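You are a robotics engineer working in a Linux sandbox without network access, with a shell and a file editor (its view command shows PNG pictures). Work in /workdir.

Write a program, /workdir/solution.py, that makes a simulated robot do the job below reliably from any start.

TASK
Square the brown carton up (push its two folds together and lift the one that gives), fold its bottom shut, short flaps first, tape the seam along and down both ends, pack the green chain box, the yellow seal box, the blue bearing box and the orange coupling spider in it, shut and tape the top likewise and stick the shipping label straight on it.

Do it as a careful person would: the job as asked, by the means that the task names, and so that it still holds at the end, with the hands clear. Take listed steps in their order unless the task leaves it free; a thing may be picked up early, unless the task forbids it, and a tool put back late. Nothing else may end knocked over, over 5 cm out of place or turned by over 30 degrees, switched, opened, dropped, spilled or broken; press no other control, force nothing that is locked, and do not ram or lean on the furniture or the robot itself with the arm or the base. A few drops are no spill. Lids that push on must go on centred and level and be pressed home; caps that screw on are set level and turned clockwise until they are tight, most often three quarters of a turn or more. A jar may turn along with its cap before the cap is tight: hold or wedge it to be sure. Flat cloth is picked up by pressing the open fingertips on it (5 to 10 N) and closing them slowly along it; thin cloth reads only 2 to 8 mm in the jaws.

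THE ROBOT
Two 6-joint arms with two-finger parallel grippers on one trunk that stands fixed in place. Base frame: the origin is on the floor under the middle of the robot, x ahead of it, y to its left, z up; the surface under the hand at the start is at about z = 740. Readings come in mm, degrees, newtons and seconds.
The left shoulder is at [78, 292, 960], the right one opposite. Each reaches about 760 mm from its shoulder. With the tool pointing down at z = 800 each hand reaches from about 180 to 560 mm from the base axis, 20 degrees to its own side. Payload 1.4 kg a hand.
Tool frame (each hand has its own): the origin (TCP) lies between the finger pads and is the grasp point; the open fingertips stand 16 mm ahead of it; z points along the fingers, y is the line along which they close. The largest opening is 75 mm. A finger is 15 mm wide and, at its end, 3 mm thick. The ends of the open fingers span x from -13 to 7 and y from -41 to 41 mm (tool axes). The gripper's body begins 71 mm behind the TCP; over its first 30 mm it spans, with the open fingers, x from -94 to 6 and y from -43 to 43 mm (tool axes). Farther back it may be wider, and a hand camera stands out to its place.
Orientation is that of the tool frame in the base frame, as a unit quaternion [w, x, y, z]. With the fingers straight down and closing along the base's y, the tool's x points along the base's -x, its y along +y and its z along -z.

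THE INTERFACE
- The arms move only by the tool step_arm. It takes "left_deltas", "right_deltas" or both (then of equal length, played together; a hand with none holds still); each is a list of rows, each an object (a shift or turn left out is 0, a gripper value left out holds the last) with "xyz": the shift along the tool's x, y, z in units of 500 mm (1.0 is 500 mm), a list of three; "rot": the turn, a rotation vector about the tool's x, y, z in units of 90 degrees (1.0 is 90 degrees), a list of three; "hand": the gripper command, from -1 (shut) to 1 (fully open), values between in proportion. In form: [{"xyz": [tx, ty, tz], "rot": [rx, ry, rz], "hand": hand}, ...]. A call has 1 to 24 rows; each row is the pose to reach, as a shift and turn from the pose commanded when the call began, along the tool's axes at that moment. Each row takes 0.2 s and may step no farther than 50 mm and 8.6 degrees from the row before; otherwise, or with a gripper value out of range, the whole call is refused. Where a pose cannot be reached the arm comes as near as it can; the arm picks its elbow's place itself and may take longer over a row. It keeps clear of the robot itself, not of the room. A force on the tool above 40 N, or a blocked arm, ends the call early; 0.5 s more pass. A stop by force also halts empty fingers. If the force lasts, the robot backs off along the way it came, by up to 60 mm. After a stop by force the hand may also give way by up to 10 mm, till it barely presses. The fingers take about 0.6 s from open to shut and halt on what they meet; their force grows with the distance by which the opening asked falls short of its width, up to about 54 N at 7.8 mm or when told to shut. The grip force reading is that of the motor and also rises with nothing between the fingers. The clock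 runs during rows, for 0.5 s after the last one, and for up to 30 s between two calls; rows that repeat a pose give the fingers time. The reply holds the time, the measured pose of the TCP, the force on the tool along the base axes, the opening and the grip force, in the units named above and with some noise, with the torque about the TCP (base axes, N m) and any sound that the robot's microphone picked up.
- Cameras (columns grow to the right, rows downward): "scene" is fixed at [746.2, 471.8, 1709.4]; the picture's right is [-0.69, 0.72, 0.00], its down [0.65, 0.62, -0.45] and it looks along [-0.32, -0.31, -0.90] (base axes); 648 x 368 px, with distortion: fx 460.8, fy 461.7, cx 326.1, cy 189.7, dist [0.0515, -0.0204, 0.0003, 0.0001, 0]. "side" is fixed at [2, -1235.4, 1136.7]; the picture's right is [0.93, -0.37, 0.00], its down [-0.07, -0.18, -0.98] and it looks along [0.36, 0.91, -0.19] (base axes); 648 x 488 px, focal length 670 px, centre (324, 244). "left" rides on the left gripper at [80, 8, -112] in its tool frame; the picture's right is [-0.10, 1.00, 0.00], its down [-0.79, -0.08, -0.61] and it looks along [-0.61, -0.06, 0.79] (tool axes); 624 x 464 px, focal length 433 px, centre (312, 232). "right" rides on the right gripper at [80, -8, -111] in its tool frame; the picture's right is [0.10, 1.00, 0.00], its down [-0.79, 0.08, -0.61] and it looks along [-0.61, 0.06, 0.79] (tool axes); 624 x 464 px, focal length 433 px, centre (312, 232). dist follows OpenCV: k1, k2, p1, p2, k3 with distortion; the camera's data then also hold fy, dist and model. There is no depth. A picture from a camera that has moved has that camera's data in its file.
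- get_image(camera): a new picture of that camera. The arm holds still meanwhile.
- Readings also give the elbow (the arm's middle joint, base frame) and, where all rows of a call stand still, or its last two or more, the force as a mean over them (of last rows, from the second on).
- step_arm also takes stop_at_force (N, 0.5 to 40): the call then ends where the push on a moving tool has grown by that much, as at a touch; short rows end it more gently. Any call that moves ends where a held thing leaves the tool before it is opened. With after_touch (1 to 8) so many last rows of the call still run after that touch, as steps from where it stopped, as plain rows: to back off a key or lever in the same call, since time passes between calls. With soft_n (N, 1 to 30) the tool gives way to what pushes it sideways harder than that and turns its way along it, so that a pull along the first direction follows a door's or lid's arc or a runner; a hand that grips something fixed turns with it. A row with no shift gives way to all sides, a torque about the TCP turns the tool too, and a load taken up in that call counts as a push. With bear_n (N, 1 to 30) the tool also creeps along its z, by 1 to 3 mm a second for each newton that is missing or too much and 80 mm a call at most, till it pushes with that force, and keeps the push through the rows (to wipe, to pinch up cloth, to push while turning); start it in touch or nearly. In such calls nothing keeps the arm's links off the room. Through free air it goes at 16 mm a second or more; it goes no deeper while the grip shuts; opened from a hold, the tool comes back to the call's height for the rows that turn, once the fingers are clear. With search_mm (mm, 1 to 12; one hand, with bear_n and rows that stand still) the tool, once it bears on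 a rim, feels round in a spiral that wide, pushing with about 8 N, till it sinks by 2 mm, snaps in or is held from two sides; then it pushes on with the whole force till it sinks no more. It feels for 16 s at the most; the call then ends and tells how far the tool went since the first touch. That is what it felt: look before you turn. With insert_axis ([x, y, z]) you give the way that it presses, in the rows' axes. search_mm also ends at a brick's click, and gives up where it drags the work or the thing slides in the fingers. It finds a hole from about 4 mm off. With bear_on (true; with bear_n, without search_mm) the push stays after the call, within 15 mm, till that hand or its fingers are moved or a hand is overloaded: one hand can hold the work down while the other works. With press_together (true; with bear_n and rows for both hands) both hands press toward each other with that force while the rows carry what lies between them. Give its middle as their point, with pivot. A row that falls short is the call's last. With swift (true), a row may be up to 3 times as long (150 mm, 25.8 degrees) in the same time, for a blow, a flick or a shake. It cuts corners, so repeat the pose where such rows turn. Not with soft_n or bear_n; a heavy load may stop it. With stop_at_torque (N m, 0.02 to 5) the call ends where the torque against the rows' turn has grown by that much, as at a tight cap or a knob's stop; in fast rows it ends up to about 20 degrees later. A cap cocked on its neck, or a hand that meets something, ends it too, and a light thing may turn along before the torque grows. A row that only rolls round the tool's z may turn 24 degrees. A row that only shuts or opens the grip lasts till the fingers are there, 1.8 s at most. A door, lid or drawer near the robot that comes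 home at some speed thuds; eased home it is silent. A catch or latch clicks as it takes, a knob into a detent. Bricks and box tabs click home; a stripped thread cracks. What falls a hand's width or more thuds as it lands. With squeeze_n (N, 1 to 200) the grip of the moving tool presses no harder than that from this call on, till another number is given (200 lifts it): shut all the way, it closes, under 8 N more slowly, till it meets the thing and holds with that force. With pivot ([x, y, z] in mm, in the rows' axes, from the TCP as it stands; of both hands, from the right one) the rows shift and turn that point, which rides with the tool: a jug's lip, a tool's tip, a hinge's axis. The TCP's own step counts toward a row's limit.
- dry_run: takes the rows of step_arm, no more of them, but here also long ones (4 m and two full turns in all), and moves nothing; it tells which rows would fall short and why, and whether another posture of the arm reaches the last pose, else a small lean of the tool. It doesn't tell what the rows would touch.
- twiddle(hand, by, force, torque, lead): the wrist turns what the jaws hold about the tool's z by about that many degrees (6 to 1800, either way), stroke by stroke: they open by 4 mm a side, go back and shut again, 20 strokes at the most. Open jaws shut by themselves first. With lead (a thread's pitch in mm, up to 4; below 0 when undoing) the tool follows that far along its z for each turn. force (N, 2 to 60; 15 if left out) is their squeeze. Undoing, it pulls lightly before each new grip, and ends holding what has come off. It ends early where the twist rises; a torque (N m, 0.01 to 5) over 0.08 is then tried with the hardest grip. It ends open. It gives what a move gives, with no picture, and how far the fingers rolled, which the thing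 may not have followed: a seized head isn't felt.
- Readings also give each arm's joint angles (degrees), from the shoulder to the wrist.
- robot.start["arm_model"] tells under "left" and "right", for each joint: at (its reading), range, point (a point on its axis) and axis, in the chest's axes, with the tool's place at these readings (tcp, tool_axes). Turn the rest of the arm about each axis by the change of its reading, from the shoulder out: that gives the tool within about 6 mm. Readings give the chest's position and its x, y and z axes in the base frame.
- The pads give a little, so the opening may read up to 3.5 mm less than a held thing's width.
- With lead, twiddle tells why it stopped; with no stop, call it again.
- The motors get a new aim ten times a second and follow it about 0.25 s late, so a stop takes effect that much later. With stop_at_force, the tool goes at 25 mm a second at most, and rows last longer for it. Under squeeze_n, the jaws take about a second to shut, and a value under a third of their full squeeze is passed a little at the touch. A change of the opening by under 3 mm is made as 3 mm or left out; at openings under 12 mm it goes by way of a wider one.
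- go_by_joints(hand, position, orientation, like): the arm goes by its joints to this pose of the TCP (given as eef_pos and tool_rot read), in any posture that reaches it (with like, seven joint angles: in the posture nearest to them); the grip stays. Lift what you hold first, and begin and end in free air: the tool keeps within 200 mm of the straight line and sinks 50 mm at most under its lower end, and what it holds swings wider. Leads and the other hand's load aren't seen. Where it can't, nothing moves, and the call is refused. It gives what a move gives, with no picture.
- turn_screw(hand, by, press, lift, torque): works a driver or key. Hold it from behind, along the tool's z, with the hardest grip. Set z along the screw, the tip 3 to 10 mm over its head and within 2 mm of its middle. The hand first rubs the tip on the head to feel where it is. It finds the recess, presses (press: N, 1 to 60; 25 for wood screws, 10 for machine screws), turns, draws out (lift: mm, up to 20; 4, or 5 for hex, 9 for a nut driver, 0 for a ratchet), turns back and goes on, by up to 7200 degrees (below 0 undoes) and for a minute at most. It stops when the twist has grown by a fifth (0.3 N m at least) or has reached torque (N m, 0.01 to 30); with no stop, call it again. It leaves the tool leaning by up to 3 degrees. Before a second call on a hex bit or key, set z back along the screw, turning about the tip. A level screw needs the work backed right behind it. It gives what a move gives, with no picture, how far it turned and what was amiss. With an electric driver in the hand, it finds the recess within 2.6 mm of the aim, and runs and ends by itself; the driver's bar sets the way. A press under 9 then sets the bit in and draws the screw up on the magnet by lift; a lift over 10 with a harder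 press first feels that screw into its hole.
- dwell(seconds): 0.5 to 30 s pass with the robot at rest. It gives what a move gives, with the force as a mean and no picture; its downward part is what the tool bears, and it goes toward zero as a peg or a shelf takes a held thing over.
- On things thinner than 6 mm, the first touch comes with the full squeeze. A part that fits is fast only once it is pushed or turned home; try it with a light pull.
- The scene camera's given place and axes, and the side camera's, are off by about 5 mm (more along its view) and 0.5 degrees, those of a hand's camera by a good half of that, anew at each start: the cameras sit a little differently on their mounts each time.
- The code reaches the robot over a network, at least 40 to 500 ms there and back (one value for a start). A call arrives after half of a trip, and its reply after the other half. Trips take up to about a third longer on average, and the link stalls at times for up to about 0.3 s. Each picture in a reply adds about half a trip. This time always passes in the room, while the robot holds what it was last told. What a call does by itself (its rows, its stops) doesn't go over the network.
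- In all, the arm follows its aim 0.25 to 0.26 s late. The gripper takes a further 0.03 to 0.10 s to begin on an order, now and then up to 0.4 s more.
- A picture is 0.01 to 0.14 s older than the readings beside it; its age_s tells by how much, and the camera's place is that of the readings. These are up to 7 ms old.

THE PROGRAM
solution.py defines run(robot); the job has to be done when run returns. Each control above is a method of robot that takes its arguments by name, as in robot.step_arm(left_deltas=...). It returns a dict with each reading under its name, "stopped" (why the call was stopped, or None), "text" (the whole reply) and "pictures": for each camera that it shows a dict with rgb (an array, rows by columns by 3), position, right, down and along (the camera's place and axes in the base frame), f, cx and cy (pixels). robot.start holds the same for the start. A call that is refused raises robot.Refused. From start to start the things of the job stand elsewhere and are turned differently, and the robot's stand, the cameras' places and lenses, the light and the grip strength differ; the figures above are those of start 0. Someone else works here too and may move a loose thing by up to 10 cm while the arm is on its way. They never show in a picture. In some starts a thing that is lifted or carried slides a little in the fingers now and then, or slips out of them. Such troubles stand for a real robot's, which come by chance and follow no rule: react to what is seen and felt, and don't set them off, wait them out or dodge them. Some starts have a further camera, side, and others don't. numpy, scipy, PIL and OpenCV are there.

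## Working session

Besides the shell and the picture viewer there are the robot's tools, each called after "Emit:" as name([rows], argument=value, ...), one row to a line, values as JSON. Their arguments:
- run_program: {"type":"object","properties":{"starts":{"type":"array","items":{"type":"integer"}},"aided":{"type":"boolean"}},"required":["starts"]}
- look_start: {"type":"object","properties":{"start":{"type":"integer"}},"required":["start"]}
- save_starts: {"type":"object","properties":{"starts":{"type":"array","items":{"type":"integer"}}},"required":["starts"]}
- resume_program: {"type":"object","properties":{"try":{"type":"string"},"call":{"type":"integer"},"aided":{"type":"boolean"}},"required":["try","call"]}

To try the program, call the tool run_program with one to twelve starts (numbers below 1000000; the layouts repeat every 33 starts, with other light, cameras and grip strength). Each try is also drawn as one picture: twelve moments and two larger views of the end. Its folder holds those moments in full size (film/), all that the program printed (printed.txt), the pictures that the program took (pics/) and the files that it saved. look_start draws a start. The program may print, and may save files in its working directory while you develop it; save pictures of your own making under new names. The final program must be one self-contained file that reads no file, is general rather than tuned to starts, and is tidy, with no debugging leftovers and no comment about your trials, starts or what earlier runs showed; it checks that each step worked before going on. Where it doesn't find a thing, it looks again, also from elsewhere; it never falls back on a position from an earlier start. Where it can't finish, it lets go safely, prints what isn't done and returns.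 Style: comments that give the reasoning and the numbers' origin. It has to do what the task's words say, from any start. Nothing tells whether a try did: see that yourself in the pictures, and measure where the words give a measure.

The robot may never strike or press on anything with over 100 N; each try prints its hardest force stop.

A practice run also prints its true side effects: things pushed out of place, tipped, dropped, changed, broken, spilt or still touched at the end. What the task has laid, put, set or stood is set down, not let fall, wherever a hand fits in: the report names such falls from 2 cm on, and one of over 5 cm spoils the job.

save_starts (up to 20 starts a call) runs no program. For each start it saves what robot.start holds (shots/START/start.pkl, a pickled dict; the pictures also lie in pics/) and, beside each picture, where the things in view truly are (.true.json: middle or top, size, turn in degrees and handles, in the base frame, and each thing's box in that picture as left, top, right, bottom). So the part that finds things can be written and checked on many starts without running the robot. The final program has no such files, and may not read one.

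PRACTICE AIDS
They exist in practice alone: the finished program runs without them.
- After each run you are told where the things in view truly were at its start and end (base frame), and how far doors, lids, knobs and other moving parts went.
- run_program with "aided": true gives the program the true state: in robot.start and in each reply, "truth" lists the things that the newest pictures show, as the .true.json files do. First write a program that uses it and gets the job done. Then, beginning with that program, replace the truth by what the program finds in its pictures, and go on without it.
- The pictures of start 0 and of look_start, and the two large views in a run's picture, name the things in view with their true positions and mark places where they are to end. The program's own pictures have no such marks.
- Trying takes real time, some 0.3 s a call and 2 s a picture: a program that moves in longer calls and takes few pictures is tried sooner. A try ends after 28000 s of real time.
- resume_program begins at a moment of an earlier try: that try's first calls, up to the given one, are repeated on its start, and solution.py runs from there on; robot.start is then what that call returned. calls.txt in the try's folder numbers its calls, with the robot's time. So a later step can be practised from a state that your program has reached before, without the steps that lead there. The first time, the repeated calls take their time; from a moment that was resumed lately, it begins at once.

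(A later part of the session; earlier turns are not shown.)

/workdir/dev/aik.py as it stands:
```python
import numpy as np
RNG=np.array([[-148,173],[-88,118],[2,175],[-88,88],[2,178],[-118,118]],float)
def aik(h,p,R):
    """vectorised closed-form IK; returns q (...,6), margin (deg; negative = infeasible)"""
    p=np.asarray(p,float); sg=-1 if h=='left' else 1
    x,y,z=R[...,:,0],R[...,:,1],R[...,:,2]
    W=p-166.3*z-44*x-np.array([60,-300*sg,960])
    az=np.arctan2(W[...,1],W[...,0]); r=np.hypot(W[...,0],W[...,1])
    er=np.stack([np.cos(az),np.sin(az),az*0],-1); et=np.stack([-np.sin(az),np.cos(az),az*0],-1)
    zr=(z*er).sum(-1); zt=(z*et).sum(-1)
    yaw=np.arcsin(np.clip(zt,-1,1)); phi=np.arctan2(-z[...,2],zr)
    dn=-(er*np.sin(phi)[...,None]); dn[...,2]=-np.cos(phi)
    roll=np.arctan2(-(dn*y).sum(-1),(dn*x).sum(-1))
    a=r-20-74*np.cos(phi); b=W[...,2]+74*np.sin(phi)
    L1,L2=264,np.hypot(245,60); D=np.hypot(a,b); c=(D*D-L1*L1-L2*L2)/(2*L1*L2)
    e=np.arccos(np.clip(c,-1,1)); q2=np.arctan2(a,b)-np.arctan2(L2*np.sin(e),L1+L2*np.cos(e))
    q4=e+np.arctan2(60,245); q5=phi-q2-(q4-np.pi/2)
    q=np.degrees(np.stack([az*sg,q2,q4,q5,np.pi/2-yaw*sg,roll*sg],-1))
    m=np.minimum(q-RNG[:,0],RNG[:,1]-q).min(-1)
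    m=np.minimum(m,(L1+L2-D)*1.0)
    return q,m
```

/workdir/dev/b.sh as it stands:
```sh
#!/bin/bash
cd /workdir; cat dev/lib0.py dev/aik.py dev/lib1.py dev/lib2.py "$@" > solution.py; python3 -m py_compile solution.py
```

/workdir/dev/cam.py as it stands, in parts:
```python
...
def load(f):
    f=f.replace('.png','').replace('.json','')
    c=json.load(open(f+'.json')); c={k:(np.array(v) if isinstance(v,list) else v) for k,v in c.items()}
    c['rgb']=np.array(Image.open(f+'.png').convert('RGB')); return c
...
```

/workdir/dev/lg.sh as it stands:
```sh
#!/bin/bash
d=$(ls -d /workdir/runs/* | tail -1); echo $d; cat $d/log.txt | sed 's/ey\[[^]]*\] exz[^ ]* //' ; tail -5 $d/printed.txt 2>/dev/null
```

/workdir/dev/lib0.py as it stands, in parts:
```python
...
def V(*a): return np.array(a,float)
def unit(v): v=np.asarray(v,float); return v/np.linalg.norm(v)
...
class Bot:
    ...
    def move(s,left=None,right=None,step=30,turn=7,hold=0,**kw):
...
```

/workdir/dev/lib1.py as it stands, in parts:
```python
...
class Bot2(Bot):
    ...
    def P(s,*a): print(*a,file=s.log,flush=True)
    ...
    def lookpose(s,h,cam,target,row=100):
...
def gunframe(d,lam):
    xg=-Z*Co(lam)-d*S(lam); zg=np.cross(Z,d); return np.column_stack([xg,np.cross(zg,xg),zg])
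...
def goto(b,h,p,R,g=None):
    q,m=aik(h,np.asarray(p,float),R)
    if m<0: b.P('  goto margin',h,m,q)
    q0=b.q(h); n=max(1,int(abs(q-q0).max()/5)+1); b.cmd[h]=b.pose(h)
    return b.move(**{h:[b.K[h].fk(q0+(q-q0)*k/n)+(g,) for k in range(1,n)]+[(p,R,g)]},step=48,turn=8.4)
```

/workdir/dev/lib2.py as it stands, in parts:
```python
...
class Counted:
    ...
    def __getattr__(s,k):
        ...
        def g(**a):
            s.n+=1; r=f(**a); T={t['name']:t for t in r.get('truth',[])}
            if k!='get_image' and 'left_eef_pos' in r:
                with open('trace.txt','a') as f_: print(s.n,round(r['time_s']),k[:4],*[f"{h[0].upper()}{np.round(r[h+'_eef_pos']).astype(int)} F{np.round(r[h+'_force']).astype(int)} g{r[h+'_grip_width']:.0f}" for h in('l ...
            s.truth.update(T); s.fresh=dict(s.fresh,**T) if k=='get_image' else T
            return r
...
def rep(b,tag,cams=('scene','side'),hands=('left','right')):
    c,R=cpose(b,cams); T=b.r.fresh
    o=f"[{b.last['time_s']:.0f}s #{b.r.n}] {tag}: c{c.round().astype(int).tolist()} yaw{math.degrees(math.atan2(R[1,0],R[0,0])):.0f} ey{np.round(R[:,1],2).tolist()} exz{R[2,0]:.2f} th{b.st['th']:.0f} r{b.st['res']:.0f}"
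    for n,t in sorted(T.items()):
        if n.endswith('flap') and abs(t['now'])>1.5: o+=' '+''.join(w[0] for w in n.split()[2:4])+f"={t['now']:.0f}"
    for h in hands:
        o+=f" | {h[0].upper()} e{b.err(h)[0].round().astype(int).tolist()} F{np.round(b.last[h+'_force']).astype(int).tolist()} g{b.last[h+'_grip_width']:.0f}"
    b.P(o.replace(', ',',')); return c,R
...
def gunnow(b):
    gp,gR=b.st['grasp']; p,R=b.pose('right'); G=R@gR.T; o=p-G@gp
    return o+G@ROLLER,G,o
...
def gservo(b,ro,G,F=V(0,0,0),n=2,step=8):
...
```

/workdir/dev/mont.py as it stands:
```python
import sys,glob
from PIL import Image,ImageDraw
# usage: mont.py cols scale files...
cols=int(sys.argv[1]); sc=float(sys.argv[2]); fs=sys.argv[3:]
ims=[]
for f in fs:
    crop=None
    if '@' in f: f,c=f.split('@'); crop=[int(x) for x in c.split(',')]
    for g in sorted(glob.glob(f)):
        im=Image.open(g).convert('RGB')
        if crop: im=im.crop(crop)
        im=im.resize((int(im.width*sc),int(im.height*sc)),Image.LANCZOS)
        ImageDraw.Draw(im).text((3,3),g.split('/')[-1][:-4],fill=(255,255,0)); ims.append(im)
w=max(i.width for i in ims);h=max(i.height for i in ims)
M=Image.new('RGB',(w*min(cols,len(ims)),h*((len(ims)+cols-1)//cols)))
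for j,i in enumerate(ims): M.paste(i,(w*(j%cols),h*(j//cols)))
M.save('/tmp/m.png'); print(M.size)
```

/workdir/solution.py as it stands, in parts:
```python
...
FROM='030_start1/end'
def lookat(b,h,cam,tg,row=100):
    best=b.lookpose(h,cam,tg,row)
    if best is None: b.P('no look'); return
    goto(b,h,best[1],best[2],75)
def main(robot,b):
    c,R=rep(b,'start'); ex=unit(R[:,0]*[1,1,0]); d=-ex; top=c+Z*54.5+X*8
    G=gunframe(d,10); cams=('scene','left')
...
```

Emit:
resume_program(try="030_start1", call=361, aided=true)

```text
start 1: the program ran to its end; ended at 447 s after 27 calls; force stops 0; side effects: sp gun is still touched; picture: runs/031_start1/film.png
truly, at the start (base frame, mm): brown carton middle [352.0, 144.0, 742.0], turned -84.0 degrees; green chain box middle [525.0, 297.0, 752.0], turned -163.0 degrees; brown carton inside top [307.0, 140.0, 818.0], turned -84.0 degrees; yellow seal box middle [315.0, 507.0, 755.0], turned 119.0 degrees; blue bearing box middle [373.0, 340.0, 750.0], turned 1.0 degrees; orange coupling spider middle [498.0, 421.0, 749.0], turned 128.0 degrees; shipping label middle [388.0, -412.0, 815.0], turned -95.0 degrees; brown carton back bottom flap middle [278.0, -14.0, 751.0], turned to 0.0 degrees (shut 90.0, open 0.0); brown carton right bottom flap middle [285.0, -43.0, 744.0], turned to -0.0 degrees (shut 90.0, open 0.0); brown carton back wall middle [366.0, -5.0, 751.0], turned to 178.0 degrees (shut 90.0, open 0.0); brown carton front bottom flap middle [263.0, 136.0, 742.0], turned to 0.0 degrees (shut 90.0, open 0.0); brown carton right wall middle [369.0, -35.0, 744.0], turned to 2.0 degrees (shut 90.0, open 0.0); brown carton left bottom flap middle [264.0, 166.0, 748.0], turned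 to 0.0 degrees (shut 90.0, open 0.0); brown carton left wall middle [349.0, 174.0, 748.0], turned to 2.0 degrees (shut 90.0, open 0.0); brown carton back top flap middle [455.0, 4.0, 751.0], turned to 0.0 degrees (shut 90.0, open 0.0); brown carton right top flap middle [454.0, -27.0, 744.0], turned to -0.0 degrees (shut 90.0, open 0.0)
truly, at the end (base frame, mm): brown carton middle [313.0, -17.0, 866.0], turned -89.0 degrees; green chain box middle [525.0, 297.0, 752.0], turned -163.0 degrees; brown carton inside top [390.0, -16.0, 911.0], turned -89.0 degrees; yellow seal box middle [315.0, 507.0, 755.0], turned 119.0 degrees; blue bearing box middle [374.0, 337.0, 750.0], turned 1.0 degrees; orange coupling spider middle [498.0, 421.0, 749.0], turned 128.0 degrees; shipping label middle [388.0, -412.0, 815.0], turned -95.0 degrees; red tape gun middle [385.0, -197.0, 1141.0], turned -88.0 degrees; brown carton left wall middle [388.0, 88.0, 866.0], turned to 87.4 degrees (shut 90.0, open 0.0); brown carton left bottom flap middle [387.0, 50.0, 910.0], turned to 94.9 degrees (shut 90.0, open 0.0); brown carton left top flap middle [388.0, 88.0, 782.0], turned to -0.0 degrees (shut 90.0, open 0.0); brown carton front bottom flap middle [351.0, -16.0, 917.0], turned to 90.4 degrees (shut 90.0, open 0.0); brown carton back bottom flap middle [429.0, -21.0, 917.0], turned to 90.1 degrees (shut 90.0, open 0.0); brown carton back wall middle [467.0, -21.0, 866.0], turned to 92.6 degrees (shut 90.0, open 0.0); brown carton right bottom flap middle [393.0, -87.0, 912.0], turned to 91.1 degrees (shut 90.0, open 0.0); brown carton front top flap middle [314.0, -17.0, 778.0], turned to 1.4 degrees (shut 90.0, open 0.0)
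truly, parts that move: brown carton back bottom flap turns from 90 (shut) to 0 (open) degrees: 0 at the start, 0 to 90.1 on the way, 90.1 at the end; brown carton right bottom flap turns from 90 (shut) to 0 (open) degrees: -0 at the start, -0 to 91.2 on the way, 91.1 at the end; brown carton back wall turns from 90 (shut) to 0 (open) degrees: 178 at the start, 92.6 to 178 on the way, 92.6 at the end; brown carton front bottom flap turns from 90 (shut) to 0 (open) degrees: 0 at the start, 0 to 90.4 on the way, 90.4 at the end; brown carton right wall turns from 90 (shut) to 0 (open) degrees: 2 at the start, 2 to 87.4 on the way, 87.4 at the end; brown carton left bottom flap turns from 90 (shut) to 0 (open) degrees: 0 at the start, 0 to 94.9 on the way, 94.9 at the end; brown carton left wall turns from 90 (shut) to 0 (open) degrees: 2 at the start, 2 to 87.4 on the way, 87.4 at the end; brown carton back top flap turns from 90 (shut) to 0 (open) degrees: 0 at the start, 0 to 0 on the way, 0 at the end
```

```bash
cd /workdir; dev/lg.sh; d=$(ls -d runs/* | tail -1); python3 dev/mont.py 3 0.66 $(ls $d/pics/*_left.png | tail -6); grep -o 'None [^ ].*' $d/trace.txt | head
```

```text
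/workdir/runs/031_start1
[429s #363] start: c[389,-16,866] yaw-90 th87 r1 bb=90 fb=90 ft=3 lb=95 rb=91 | L e[-1,1,0] F[0,0,0] g58 | R e[-2,0,24] F[0,-3,-1] g22
no look
[432s #367] edge: c[390,-19,866] yaw-89 th87 r1 bb=90 fb=90 lb=95 rb=91 | L e[-1,1,0] F[0,0,-1] g58 | R e[-5,4,16] F[1,-1,-4] g22
    roller [392.  91. 930.] xg [-0.0, -0.15, -0.99] dC [-11.   2.  -2.] dH [-10.   4.   1.] [] 
[434s #371] past: c[390,-19,866] yaw-89 th87 r1 bb=90 fb=90 lb=95 rb=91 | L e[-1,1,0] F[1,0,-1] g58 | R e[-6,3,10] F[0,2,-4] g22
    roller [398. 110. 933.] xg [0.01, -0.14, -0.99] dC [-10.   2.  -3.] dH [-9.  4. -1.] [] 
[437s #375] past2: c[390,-19,866] yaw-89 th87 r1 bb=90 fb=90 lb=95 rb=91 | L e[-1,1,0] F[1,-1,-1] g58 | R e[-5,3,14] F[0,2,-2] g22
    roller [397. 135. 923.] xg [0.01, -0.14, -0.99] dC [-10.   1.  -4.] dH [-10.   3.  -2.] [] 
[440s #379] up: c[390,-19,866] yaw-89 th87 r1 bb=90 fb=90 lb=95 rb=91 | L e[-1,1,0] F[1,0,-1] g58 | R e[-5,1,12] F[1,4,-2] g22
    roller [396. 133. 960.] xg [0.01, -0.14, -0.99] dC [-10.   2.  -4.] dH [-10.   4.  -1.] [] 
[442s #383] up2: c[390,-19,866] yaw-89 th87 r1 bb=90 fb=90 lb=95 rb=91 | L e[-1,1,0] F[0,0,-1] g58 | R e[-6,-1,13] F[-1,-4,-8] g22
    roller [ 397.   84. 1002.] xg [0.02, -0.13, -0.99] dC [-12.   3.  -2.] dH [-11.   5.   1.] [] 
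[447s #388] away: c[390,-19,866] yaw-89 th87 r1 bb=90 fb=90 lb=95 rb=91 | L e[-1,1,0] F[1,-1,0] g58 | R e[-8,-3,0] F[-1,0,-7] g22
    roller [ 398. -166.  997.] xg [0.02, -0.13, -0.99] dC [-10.   1.   0.] dH [-8.  3.  3.] [] 
(1233, 612)
```

View /tmp/m.png

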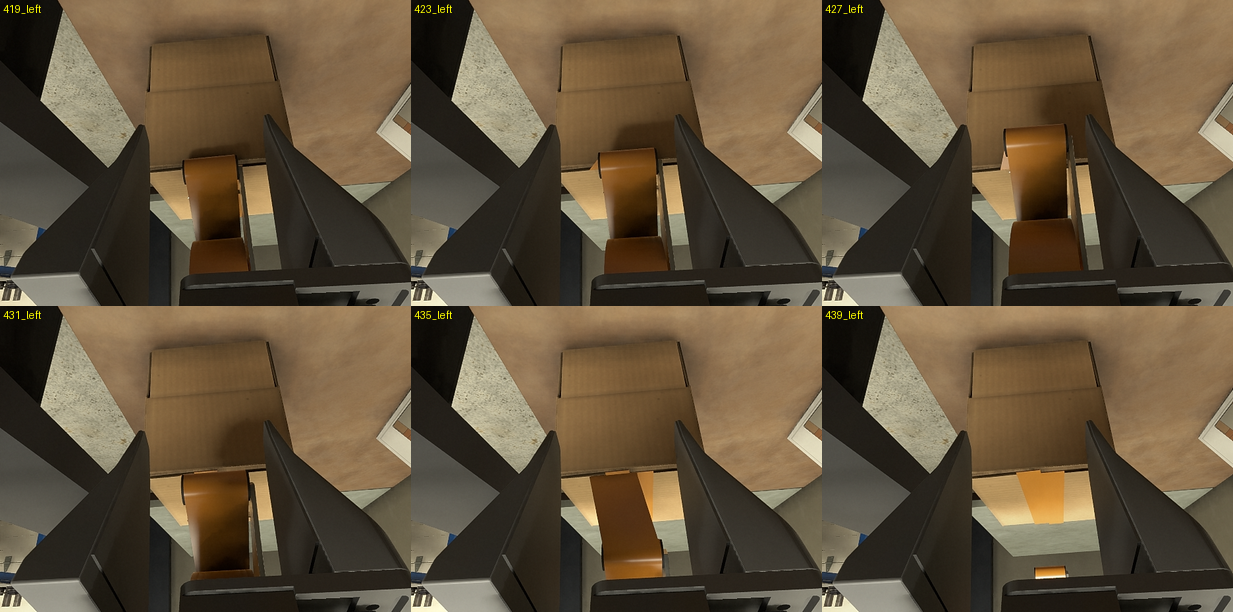

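```bash
cd /workdir
head -4 runs/030_start1/trace.txt | cut -c1-110
python3 - <<'E'
s=open('dev/lib2.py').read()
s=s.replace("r.get('sound','')","{k_:v for k_,v in r.items() if not k_.startswith(('left_','right_','chest')) and k_ not in('time_s','text','pictures','truth','stopped')} or ''")
s+='''
def lookat(b,h,cam,tg,row=100):
    best=b.lookpose(h,cam,tg,row)
    if best is None: b.P('no look'); return
    goto(b,h,best[1],best[2],75)
'''
open('dev/lib2.py','w').write(s)
E
cat > dev/e13.py <<'E'
FROM='030_start1/end'
def main(robot,b):
    c,R=rep(b,'start'); ex=unit(R[:,0]*[1,1,0]); d=-ex; top=c+Z*54.5+X*8
    G=gunframe(d,10); cams=('left',)
    b.move(left=(b.cmd['left'][0]+V(-40,40,0),None))
    lookat(b,'left',V(210,200,930),top+d*125-Z*20,130)
    def sh(t):
        robot.get_image(camera='left'); b.P(t,robot.n,(gunnow(b)[0]-top).round(),b.last['text'][-150:].replace('\n',' '))
    gservo(b,top+d*104+Z*12,G,-Z*4); b.st['cor']*=0
    gservo(b,top+d*135+Z*8,G); sh('past')
    for z in(-15,-30,-45,-60): gservo(b,top+d*140+Z*z,G); sh(z)
    gservo(b,top+d*140-Z*60,gunframe(d,-10)); sh('l-10')
    gservo(b,top+d*160-Z*60,gunframe(d,-10)); sh('out')
    gservo(b,top+d*160+Z*40,G,step=20); sh('up')
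E
dev/b.sh dev/e13.py
```

```text
325 404 step L[384  64 935] F[ 1 -1 19] g58 R[ 399 -143 1115] F[-1 -2 -6] g22  
326 404 step L[384  64 935] F[ 1 -1 19] g58 R[ 399 -143 1115] F[ 0 -2 -6] g22  
327 406 step L[384  63 935] F[ 0 -2 17] g58 R[ 399 -136 1138] F[-1  0 -5] g22  
328 406 step L[384  63 935] F[ 0 -3 18] g58 R[ 398 -134 1135] F[ 1  0 -2] g22  
```

Emit:
resume_program(try="030_start1", call=361, aided=true)

```text
start 1: the program crashed; ended at 453 s after 27 calls; force stops 1, the hardest at 50 N; side effects: sp gun is still touched; picture: runs/032_start1/film.png
truly, at the start (base frame, mm): brown carton middle [352.0, 144.0, 742.0], turned -84.0 degrees; green chain box middle [525.0, 297.0, 752.0], turned -163.0 degrees; brown carton inside top [307.0, 140.0, 818.0], turned -84.0 degrees; yellow seal box middle [315.0, 507.0, 755.0], turned 119.0 degrees; blue bearing box middle [373.0, 340.0, 750.0], turned 1.0 degrees; orange coupling spider middle [498.0, 421.0, 749.0], turned 128.0 degrees; shipping label middle [388.0, -412.0, 815.0], turned -95.0 degrees; brown carton back bottom flap middle [278.0, -14.0, 751.0], turned to 0.0 degrees (shut 90.0, open 0.0); brown carton right bottom flap middle [285.0, -43.0, 744.0], turned to -0.0 degrees (shut 90.0, open 0.0); brown carton back wall middle [366.0, -5.0, 751.0], turned to 178.0 degrees (shut 90.0, open 0.0); brown carton front bottom flap middle [263.0, 136.0, 742.0], turned to 0.0 degrees (shut 90.0, open 0.0); brown carton right wall middle [369.0, -35.0, 744.0], turned to 2.0 degrees (shut 90.0, open 0.0); brown carton left bottom flap middle [264.0, 166.0, 748.0], turned to 0.0 degrees (shut 90.0, open 0.0); brown carton left wall middle [349.0, 174.0, 748.0], turned to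 2.0 degrees (shut 90.0, open 0.0); brown carton back top flap middle [455.0, 4.0, 751.0], turned to 0.0 degrees (shut 90.0, open 0.0); brown carton right top flap middle [454.0, -27.0, 744.0], turned to -0.0 degrees (shut 90.0, open 0.0)
truly, at the end (base frame, mm): brown carton middle [314.0, -33.0, 866.0], turned -90.0 degrees; green chain box middle [525.0, 297.0, 752.0], turned -163.0 degrees; brown carton inside top [390.0, -32.0, 911.0], turned -90.0 degrees; yellow seal box middle [315.0, 507.0, 755.0], turned 119.0 degrees; blue bearing box middle [374.0, 337.0, 750.0], turned 1.0 degrees; orange coupling spider middle [498.0, 421.0, 749.0], turned 128.0 degrees; shipping label middle [388.0, -412.0, 815.0], turned -95.0 degrees; red tape gun middle [397.0, 96.0, 1009.0], turned -118.0 degrees; brown carton left wall middle [390.0, 71.0, 866.0], turned to 87.4 degrees (shut 90.0, open 0.0); brown carton left bottom flap middle [388.0, 33.0, 910.0], turned to 94.9 degrees (shut 90.0, open 0.0); brown carton left top flap middle [390.0, 71.0, 782.0], turned to -0.0 degrees (shut 90.0, open 0.0); brown carton front bottom flap middle [352.0, -32.0, 917.0], turned to 90.4 degrees (shut 90.0, open 0.0); brown carton back bottom flap middle [429.0, -38.0, 917.0], turned to 90.1 degrees (shut 90.0, open 0.0); brown carton front top flap middle [315.0, -33.0, 778.0], turned to 1.5 degrees (shut 90.0, open 0.0); brown carton back wall middle [467.0, -38.0, 866.0], turned to 92.6 degrees (shut 90.0, open 0.0); brown carton right bottom flap middle [393.0, -104.0, 912.0], turned to 91.1 degrees (shut 90.0, open 0.0)
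truly, parts that move: brown carton back bottom flap turns from 90 (shut) to 0 (open) degrees: 0 at the start, 0 to 90.1 on the way, 90.1 at the end; brown carton right bottom flap turns from 90 (shut) to 0 (open) degrees: -0 at the start, -0 to 91.1 on the way, 91.1 at the end; brown carton back wall turns from 90 (shut) to 0 (open) degrees: 178 at the start, 92.6 to 178 on the way, 92.6 at the end; brown carton front bottom flap turns from 90 (shut) to 0 (open) degrees: 0 at the start, 0 to 90.4 on the way, 90.4 at the end; brown carton right wall turns from 90 (shut) to 0 (open) degrees: 2 at the start, 2 to 87.4 on the way, 87.4 at the end; brown carton left bottom flap turns from 90 (shut) to 0 (open) degrees: 0 at the start, 0 to 94.9 on the way, 94.9 at the end; brown carton left wall turns from 90 (shut) to 0 (open) degrees: 2 at the start, 2 to 87.4 on the way, 87.4 at the end; brown carton back top flap turns from 90 (shut) to 0 (open) degrees: 0 at the start, 0 to 0 on the way, 0 at the end
Traceback (most recent call last):
  File "solution.py", line 204, in run
    main(r,b)
    ~~~~^^^^^
  File "solution.py", line 286, in main
    gservo(b,top+d*160+Z*40,G,step=20); sh('up')
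    ~~~~~~^^^^^^^^^^^^^^^^^^^^^^^^^^^^
  File "solution.py", line 263, in gservo
    b.move(right=gunff(b,ro+cor,G,F,3.6),step=step)
                 ~~~~~^^^^^^^^^^^^^^^^^^
  File "solution.py", line 252, in gunff
    return b.ff('right',p,R,F+Z*W,M/1000)
           ~~~~^^^^^^^^^^^^^^^^^^^^^^^^^^
  File "solution.py", line 148, in ff
    if e>20: raise RuntimeError('unreachable')
             ^^^^^^^^^^^^^^^^^^^^^^^^^^^^^^^^^
RuntimeError: unreachable
```

```bash
cd /workdir; dev/lg.sh | cut -c1-230; d=$(ls -d runs/* | tail -1); python3 dev/mont.py 4 0.5 $(ls $d/pics/*_left.png | tail -8); grep  '{' $d/trace.txt | head
```

```text
/workdir/runs/032_start1
[429s #363] start: c[389,-16,866] yaw-90 th87 r1 bb=90 fb=90 ft=3 lb=95 rb=91 | L e[-1,1,0] F[0,0,0] g58 | R e[-2,0,24] F[0,-3,-1] g22
  REACH [('right', 'row 4 (row 4: the arm would meet the other arm; short by 6.0 mm and 0.0 degrees)')]
  REACH [('right', 'row 1 (row 1: the arm would meet the other arm; short by 8.0 mm and 1.0 degrees)')]
past 370 [ -7. 106.  16.] e left forearm leant on something, up to 4 N chest position: [-0.1, 0.0, 960.0] chest axes: [[1.0, 0.0, -0.0001], [0.0, 1.0, 0.0], [0.0001, 0.0, 1.0]]
  REACH [('right', 'row 1 (row 1: the arm would meet the other arm; short by 7.0 mm and 1.0 degrees)')]
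  REACH [('right', 'row 1 (row 1: the arm would meet the other arm; short by 7.0 mm and 0.0 degrees)')]
-15 373 [ -7. 106.  16.] w a turn about the tool's z of: [0.0, -80.0] chest position: [-0.1, 0.0, 960.0] chest axes: [[1.0, 0.0, -0.0001], [0.0, 1.0, 0.0], [0.0001, 0.0, 1.0]]
  REACH [('right', 'row 1 (row 1: the arm would meet the other arm; short by 8.0 mm and 0.0 degrees)')]
  REACH [('right', 'row 1 (row 1: the arm would meet the other arm; short by 8.0 mm and 0.0 degrees)')]
-30 376 [ -7. 106.  16.] w a turn about the tool's z of: [0.0, -80.0] chest position: [-0.1, 0.0, 960.0] chest axes: [[1.0, 0.0, -0.0001], [0.0, 1.0, 0.0], [0.0001, 0.0, 1.0]]
  REACH [('right', 'row 1 (row 1: the arm would meet the other arm; short by 8.0 mm and 0.0 degrees)')]
  REACH [('right', 'row 1 (row 1: the arm would meet the other arm; short by 7.0 mm and 0.0 degrees)')]
-45 379 [ -7. 106.  16.] w a turn about the tool's z of: [0.0, -80.0] chest position: [-0.1, 0.0, 960.0] chest axes: [[1.0, 0.0, -0.0001], [0.0, 1.0, 0.0], [0.0001, 0.0, 1.0]]
  REACH [('right', 'row 1 (row 1: the arm would meet the other arm; short by 8.0 mm and 0.0 degrees)')]
  REACH [('right', 'row 1 (row 1: the arm would meet the other arm; short by 7.0 mm and 0.0 degrees)')]
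-60 382 [ -7. 106.  16.] e left forearm leant on something, up to 4 N chest position: [-0.1, 0.0, 960.0] chest axes: [[1.0, 0.0, -0.0001], [0.0, 1.0, 0.0], [0.0001, 0.0, 1.0]]
  STOP stopped in row 8 (left hand): the force on the tool passed its limit at 50 N (the readings are from after the stop) (forearm on the other arm); the commanded pose is now the measured one
  REACH [('right', 'row 6 (row 6: the arm would meet the other arm; short by 4.0 mm and 1.0 degrees)')]
l-10 385 [  7. 154. -51.]  0.0, 0.0], [0.0, 1.0, -0.0001], [0.0, 0.0001, 1.0]] heard: snap hardest press of base, trunk or arm so far: 32 N stops so far: 1, the hardest at 50 N
  REACH [('right', 'row 1 (row 1: the arm would meet the other arm; short by 8.0 mm and 2.0 degrees)')]
  REACH [('right', 'row 1 (row 1: the arm would meet the other arm; short by 8.0 mm and 1.0 degrees)')]
out 388 [  7. 154. -52.] axes: [[1.0, 0.0, 0.0], [0.0, 1.0, -0.0001], [0.0, 0.0001, 1.0]] hardest press of base, trunk or arm so far: 32 N stops so far: 1, the hardest at 50 N
  ff unreachable right [ 423.2  205.5 1084.9] 23.259838932804282 2.335873598193605 -26.867846657877863
           ~~~~^^^^^^^^^^^^^^^^^^^^^^^^^^
  File "solution.py", line 148, in ff
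    if e>20: raise RuntimeError('unreachable')
             ^^^^^^^^^^^^^^^^^^^^^^^^^^^^^^^^^
RuntimeError: unreachable
(1248, 464)
364 431 step L[344 276 975] F[2 1 1] g58 R[ 399   68 1133] F[2 1 5] g22  {"left joints allow a turn about the tool's z of": [20.0, -220.0]}
365 435 step L[329 130 936] F[0 0 1] g75 R[ 399   68 1133] F[0 0 4] g22  {"left joints allow a turn about the tool's z of": [120.0, -130.0]}
366 436 step L[329 130 936] F[1 0 1] g75 R[ 398   85 1129] F[ 0 -4 -6] g22  {"right joints allow a turn about the tool's z of": [10.0, -60.0]}
367 437 step L[329 129 936] F[ 2 -1  0] g75 R[ 399   85 1127] F[-1 -2 -5] g22  {"right joints allow a turn about the tool's z of": [20.0, -70.0]}
368 438 step L[331 128 940] F[1 0 0] g75 R[ 398   94 1136] F[ 2 -6 -8] g22  {'right hand out of reach, approached as far as the arm can': 'row 4 (row 4: the arm would meet the other arm; short by 6.0 mm and 0.0 degrees)', "right joints allow a turn about the tool's z of": [0.0, -80.0], 'the left forearm leant on something, up to 5 N': ''}
369 439 step L[331 128 940] F[0 0 1] g75 R[ 398   94 1136] F[ 1 -7 -6] g22  {'right hand out of reach, approached as far as the arm can': 'row 1 (row 1: the arm would meet the other arm; short by 8.0 mm and 1.0 degrees)', "right joints allow a turn about the tool's z of": [0.0, -80.0], 'the left forearm leant on something, up to 4 N': ''}
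371 440 step L[331 128 940] F[1 0 1] g75 R[ 398   94 1136] F[ 1 -7 -7] g22  {'right hand out of reach, approached as far as the arm can': 'row 1 (row 1: the arm would meet the other arm; short by 7.0 mm and 1.0 degrees)', "right joints allow a turn about the tool's z of": [0.0, -80.0]}
372 441 step L[331 128 940] F[0 0 1] g75 R[ 398   94 1136] F[ 2 -6 -7] g22  {'right hand out of reach, approached as far as the arm can': 'row 1 (row 1: the arm would meet the other arm; short by 7.0 mm and 0.0 degrees)', "right joints allow a turn about the tool's z of": [0.0, -80.0]}
374 442 step L[331 128 940] F[0 1 1] g75 R[ 398   94 1136] F[ 2 -6 -6] g22  {'right hand out of reach, approached as far as the arm can': 'row 1 (row 1: the arm would meet the other arm; short by 8.0 mm and 0.0 degrees)', "right joints allow a turn about the tool's z of": [0.0, -80.0]}
375 443 step L[331 128 940] F[0 0 1] g75 R[ 398   94 1136] F[ 1 -7 -6] g22  {'right hand out of reach, approached as far as the arm can': 'row 1 (row 1: the arm would meet the other arm; short by 8.0 mm and 0.0 degrees)', "right joints allow a turn about the tool's z of": [0.0, -80.0]}
```

View /tmp/m.png

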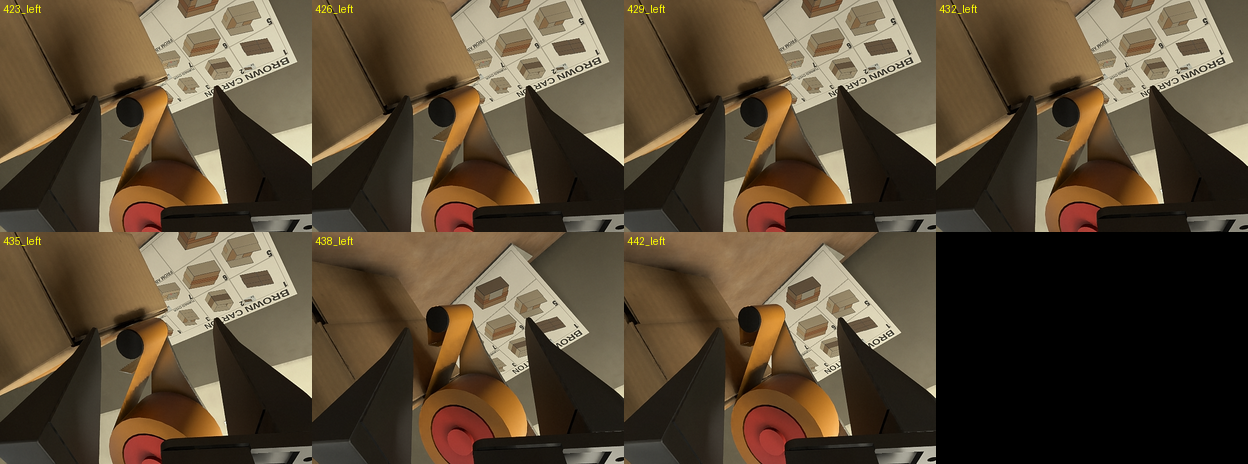

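```bash
cd /workdir
python3 dev/mont.py 4 0.5 $(for i in 0 2 3 5 7 9 12 14 16 18 21 24 26 27 30 32; do echo shots/$i/pics/000_scene.png; done); ls shots/0/pics
```

```text
(1296, 736)
000_left.json
000_left.png
000_left.true.json
000_right.json
000_right.png
000_right.true.json
000_scene.json
000_scene.png
000_scene.true.json
000_side.json
000_side.png
000_side.true.json
```

View /tmp/m.png

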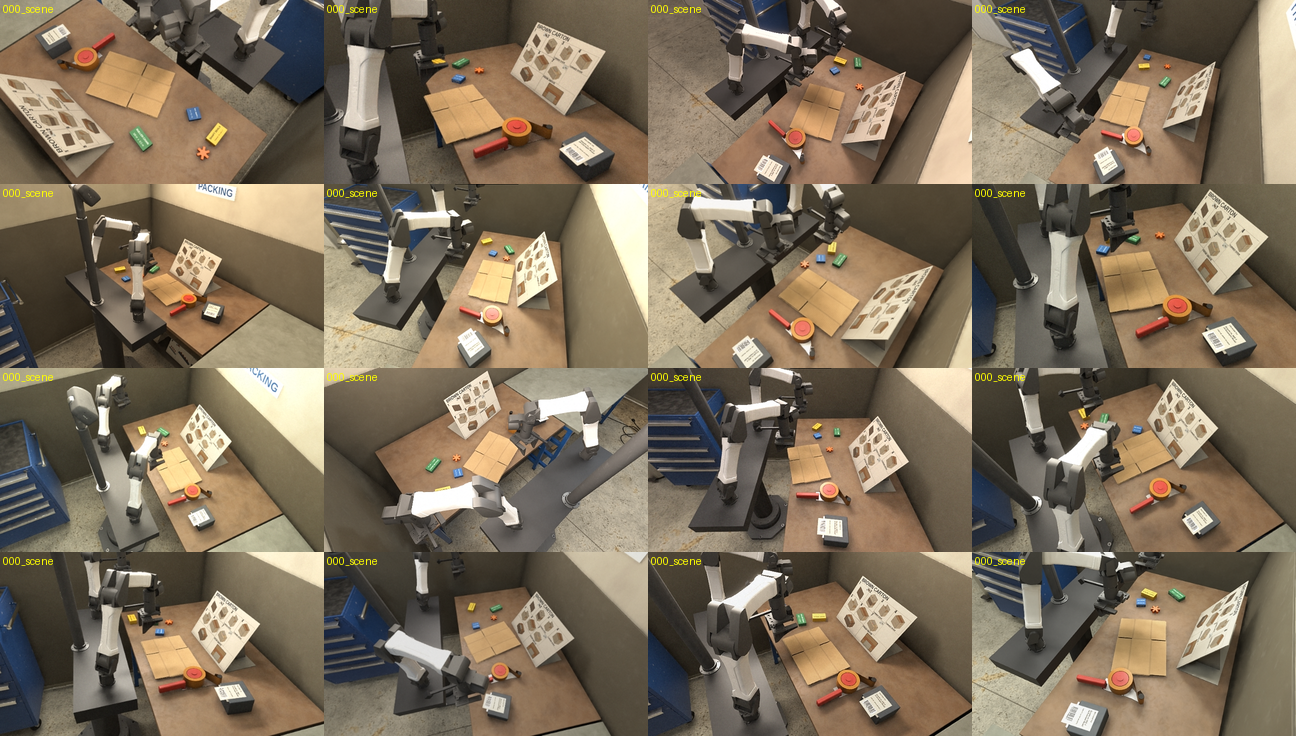

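```bash
cd /workdir; python3 - <<'E'
import json,glob,pickle,numpy as np,math
for s in range(33):
    T={}
    for f in glob.glob(f'shots/{s}/pics/*.true.json'):
        j=json.load(open(f)); 
        for t in (j if isinstance(j,list) else j.get('things',j)): T[t['name']]=t
    c=T['brown carton']; y=math.radians(c['yaw']); m=np.array(c['centre'][:2])+75*np.array([math.cos(y),math.sin(y)])
    f=lambda n:('%4d,%4d,%4d'%(*T[n]['centre'][:2],T[n]['yaw']) if n in T else '      -       ')
    st=pickle.load(open(f'shots/{s}/start.pkl','rb'))
    print('%2d flat %3d,%4d,%4d'%(s,*m,c['yaw']),'gun',f('red tape gun'),'lab',f('shipping label'),'|',' '.join('%3d,%3d'%tuple(T[n]['centre'][:2]) if n in T else '   -   ' for n in('green chain box','yellow seal box','blue bearing box','orange coupling spider')))
print(json.load(open('shots/0/pics/000_left.true.json')))
E
```

```text
 0 flat 464,  -5, -67 gun       -        lab  554,-435, -97 | 623,223 391,442 383,312 488,451
 1 flat 359,  69, -84 gun       -        lab  388,-412, -95 | 525,297 315,507 373,340 498,421
 2 flat 425,   1, -88 gun       -        lab  681,-441, -84 | 562,421 439,475 494,257 629,299
 3 flat 481, -51, -71 gun  463,-303,  -3 lab  503,-492, -78 | 473,447 362,375 379,277 596,256
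 4 flat 530,  91, -78 gun  548,-151,   9 lab  489,-338,-101 | 401,597 431,436 577,428 348,313Traceback (most recent call last):
  File "<stdin>", line 7, in <module>
KeyError: 'brown carton'
```

```bash
cd /workdir; head -c 900 shots/0/pics/000_left.true.json | tr -d ' \n'; echo; python3 - <<'E'
import json,glob,pickle,numpy as np,math
for s in range(33):
    T={}
    for f in glob.glob(f'shots/{s}/pics/*.true.json'):
        j=json.load(open(f)); 
        for t in (j if isinstance(j,list) else j.get('things',j)): T[t['name']]=t
    for n,o in(('brown carton',75),('brown carton back wall',-75),('brown carton left wall',105),('brown carton right wall',-105)):
        if n in T: break
    else: print(s); continue
    c=T[n]; yw=[t['yaw'] for k,t in T.items() if k=='brown carton']; yw=yw[0] if yw else c.get('yaw',0); y=math.radians(yw); m=np.array(c['centre'][:2])+o*np.array([math.cos(y),math.sin(y)])
    f=lambda n:('%3d,%4d,%4d'%(*T[n]['centre'][:2],T[n]['yaw']) if n in T else '-')
    print('%2d flat %3d,%4d,%4d'%(s,*m,yw),'gun',f('red tape gun'),'lab',f('shipping label'),'|',' '.join('%3d,%3d'%tuple(T[n]['centre'][:2]) if n in T else '-' for n in('green chain box','yellow seal box','blue bearing box','orange coupling spider')))
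E
```

```text
{"time_s":0.0,"things":[{"name":"browncarton","centre":[435.0,64.0,742.0],"size":[210.0,101.0,4.0],"yaw":-67.0,"tilt":0,"foot_top_z":[740.0,743.0],"box":[140,109,329,195]},{"name":"greenchainbox","centre":[623.0,223.0,752.0],"size":[100.0,50.0,24.0],"yaw":82.0,"tilt":0,"foot_top_z":[740.0,764.0],"box":[337,296,424,337]},{"name":"browncartoninside","top":[394.0,46.0,818.0],"size":[198.0,138.0],"yaw":-67.0},{"name":"yellowsealbox","centre":[391.0,442.0,755.0],"size":[88.0,48.0,30.0],"yaw":-177.0,"tilt":0,"foot_top_z":[740.0,770.0],"box":[576,62,624,174]},{"name":"bluebearingbox","centre":[383.0,312.0,750.0],"size":[55.0,55.0,20.0],"yaw":55.0,"tilt":0,"foot_top_z":[740.0,760.0],"box":[423,83,517,169]},{"name":"orangecouplingspider","centre":[488.0,451.0,749.0],"size":[54.0
 0 flat 464,  -5, -67 gun - lab 554,-435, -97 | 623,223 391,442 383,312 488,451
 1 flat 359,  69, -84 gun - lab 388,-412, -95 | 525,297 315,507 373,340 498,421
 2 flat 425,   1, -88 gun - lab 681,-441, -84 | 562,421 439,475 494,257 629,299
 3 flat 481, -51, -71 gun 463,-303,  -3 lab 503,-492, -78 | 473,447 362,375 379,277 596,256
 4 flat 530,  91, -78 gun 548,-151,   9 lab 489,-338,-101 | 401,597 431,436 577,428 348,313
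 5 flat 314, -95,   0 gun 500,-257,   8 lab 469,-428,-123 | 564,264 352,355 327,487 526,443
 6 flat 463, -73, -79 gun - lab 562,-485, -84 | 682,382 484,348 550,192 705, 32
 7 flat 496, -58, -96 gun 451,-306,  -2 lab 489,-503, -66 | 588,213 363,392 327,248 448,205
 8 flat 290,-106, -95 gun - lab 408,-554, -56 | 547,116 370,307 234,352 307,136
 9 flat 447,  -6,   0 gun 544,-226,  -7 lab 521,-403,-128 | 570,413 364,466 452,335 568,303
10 flat 361,  14, -84 gun - lab 453,-448,-109 | 411,485 477,352 323,281 506,262
11 flat 515,  -5, -90 gun - lab 595,-420, -90 | 595,366 476,414 394,282 506,245
12 flat 471,  22,  -1 gun 491,-181,   0 lab 420,-396, -97 | 412,318 317,370 313,257 266,160
13 flat 413,  -5, -92 gun - lab 432,-443,-122 | 592,328 401,318 615,222 576,-34
14 flat 375,   0, -96 gun - lab 546,-427, -88 | 461,294 358,343 296,240 626,272
15 flat 465,  45, -90 gun - lab 545,-370, -90 | 552,482 413,514 391,333 615,246
16 flat 417, -72,   0 gun 462,-245,  -4 lab 434,-434, -90 | 561,374 404,454 417,240 520,256
17 flat 491,  28, -66 gun 506,-234,  -2 lab 478,-413, -58 | 470,394 598,308 627,459 653, 94
18 flat 477,  60, -71 gun - lab 481,-411,-106 | 671,406 468,462 518,321 619,260
19 flat 401, -29, -62 gun - lab 371,-445, -63 | 565,346 468,234 409,332 351,452
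20 flat 402, -19, -90 gun - lab 481,-442,-112 | 406,277 306,366 563,230 249,227
21 flat 435,  63, -78 gun - lab 552,-425, -96 | 687,405 516,477 518,359 606,188
22 flat 326,  -5, -85 gun - lab 404,-489, -79 | 379,255 531,220 270,237 338,387
23 flat 349,   0, -87 gun - lab 550,-463, -73 | 442,482 414,312 589,173 380,231
24 flat 525, 104,   1 gun 493,-171,   3 lab 584,-383, -86 | 467,452 368,556 624,274 334,457
25 flat 498, 304,   0 gun 459,-193,  -3 lab 513,-371, -74 | 564,461 366,612 461,445 559,177
26 flat 415, -55, -90 gun - lab 560,-468, -97 | 405,325 289,394 429,186 524,292
27
28 flat 465,  -5, -90 gun - lab 545,-420, -90 | 634,242 341,367 571,432 423,349
29 flat 515,  95, -90 gun 533,-171,   2 lab 595,-320, -90 | 538,365 430,575 659,335 650,492
30 flat 465, -55, -90 gun - lab 545,-470, -90 | 513,227 628,191 444,428 335,396
31 flat 443, -26,-102 gun - lab 463,-437,-127 | 460,315 584,368 354,357 578,239
32 flat 434, -18, -71 gun 408,-280,  11 lab 385,-477, -83 | 481,425 326,355 308,270 408,250
```

```bash
cd /workdir
python3 - <<'E'
import numpy as np,pickle,glob
from PIL import Image
A=[]
for h in('left','right'):
    ims=np.array([np.array(Image.open(f'shots/{s}/pics/000_{h}.png').convert('RGB')) for s in range(33) if np.array(Image.open(f'shots/{s}/pics/000_{h}.png')).shape[:2]==(464,624)])
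    print(h,len(ims)); A.append(np.median(ims,0).astype(np.uint8))
Image.fromarray(np.hstack(A)).save('/tmp/m.png')
for s in(0,1,5,9,20):
    st=pickle.load(open(f'shots/{s}/start.pkl','rb')); p=st['pictures']
    print(s,st['chest position'],st['left_grip_width'],{k:(v['rgb'].shape,round(v['f']),v['cx'],v['cy'],v.get('dist')) for k,v in p.items() if k in('left','right')})
print(p['left'].keys())
E
```

```text
left 33
right 33
0 [0.1, -0.0, 960.1] 75.1 {'right': ((464, 624, 3), 433, 312.0, 232.0, None), 'left': ((464, 624, 3), 433, 312.0, 232.0, None)}
1 [-0.1, 0.0, 960.0] 75.1 {'right': ((464, 624, 3), 433, 312.0, 232.0, None), 'left': ((464, 624, 3), 433, 312.0, 232.0, None)}
5 [0.1, -0.1, 959.9] 75.0 {'right': ((464, 624, 3), 433, 312.0, 232.0, None), 'left': ((464, 624, 3), 433, 312.0, 232.0, None)}
9 [-0.0, -0.3, 959.9] 75.0 {'right': ((464, 624, 3), 433, 312.0, 232.0, None), 'left': ((464, 624, 3), 433, 312.0, 232.0, None)}
20 [-0.1, -0.0, 959.9] 74.9 {'right': ((464, 624, 3), 433, 312.0, 232.0, None), 'left': ((464, 624, 3), 433, 312.0, 232.0, None)}
dict_keys(['position', 'right', 'down', 'along', 'f', 'cx', 'cy', 'age_s', 'rgb'])
```

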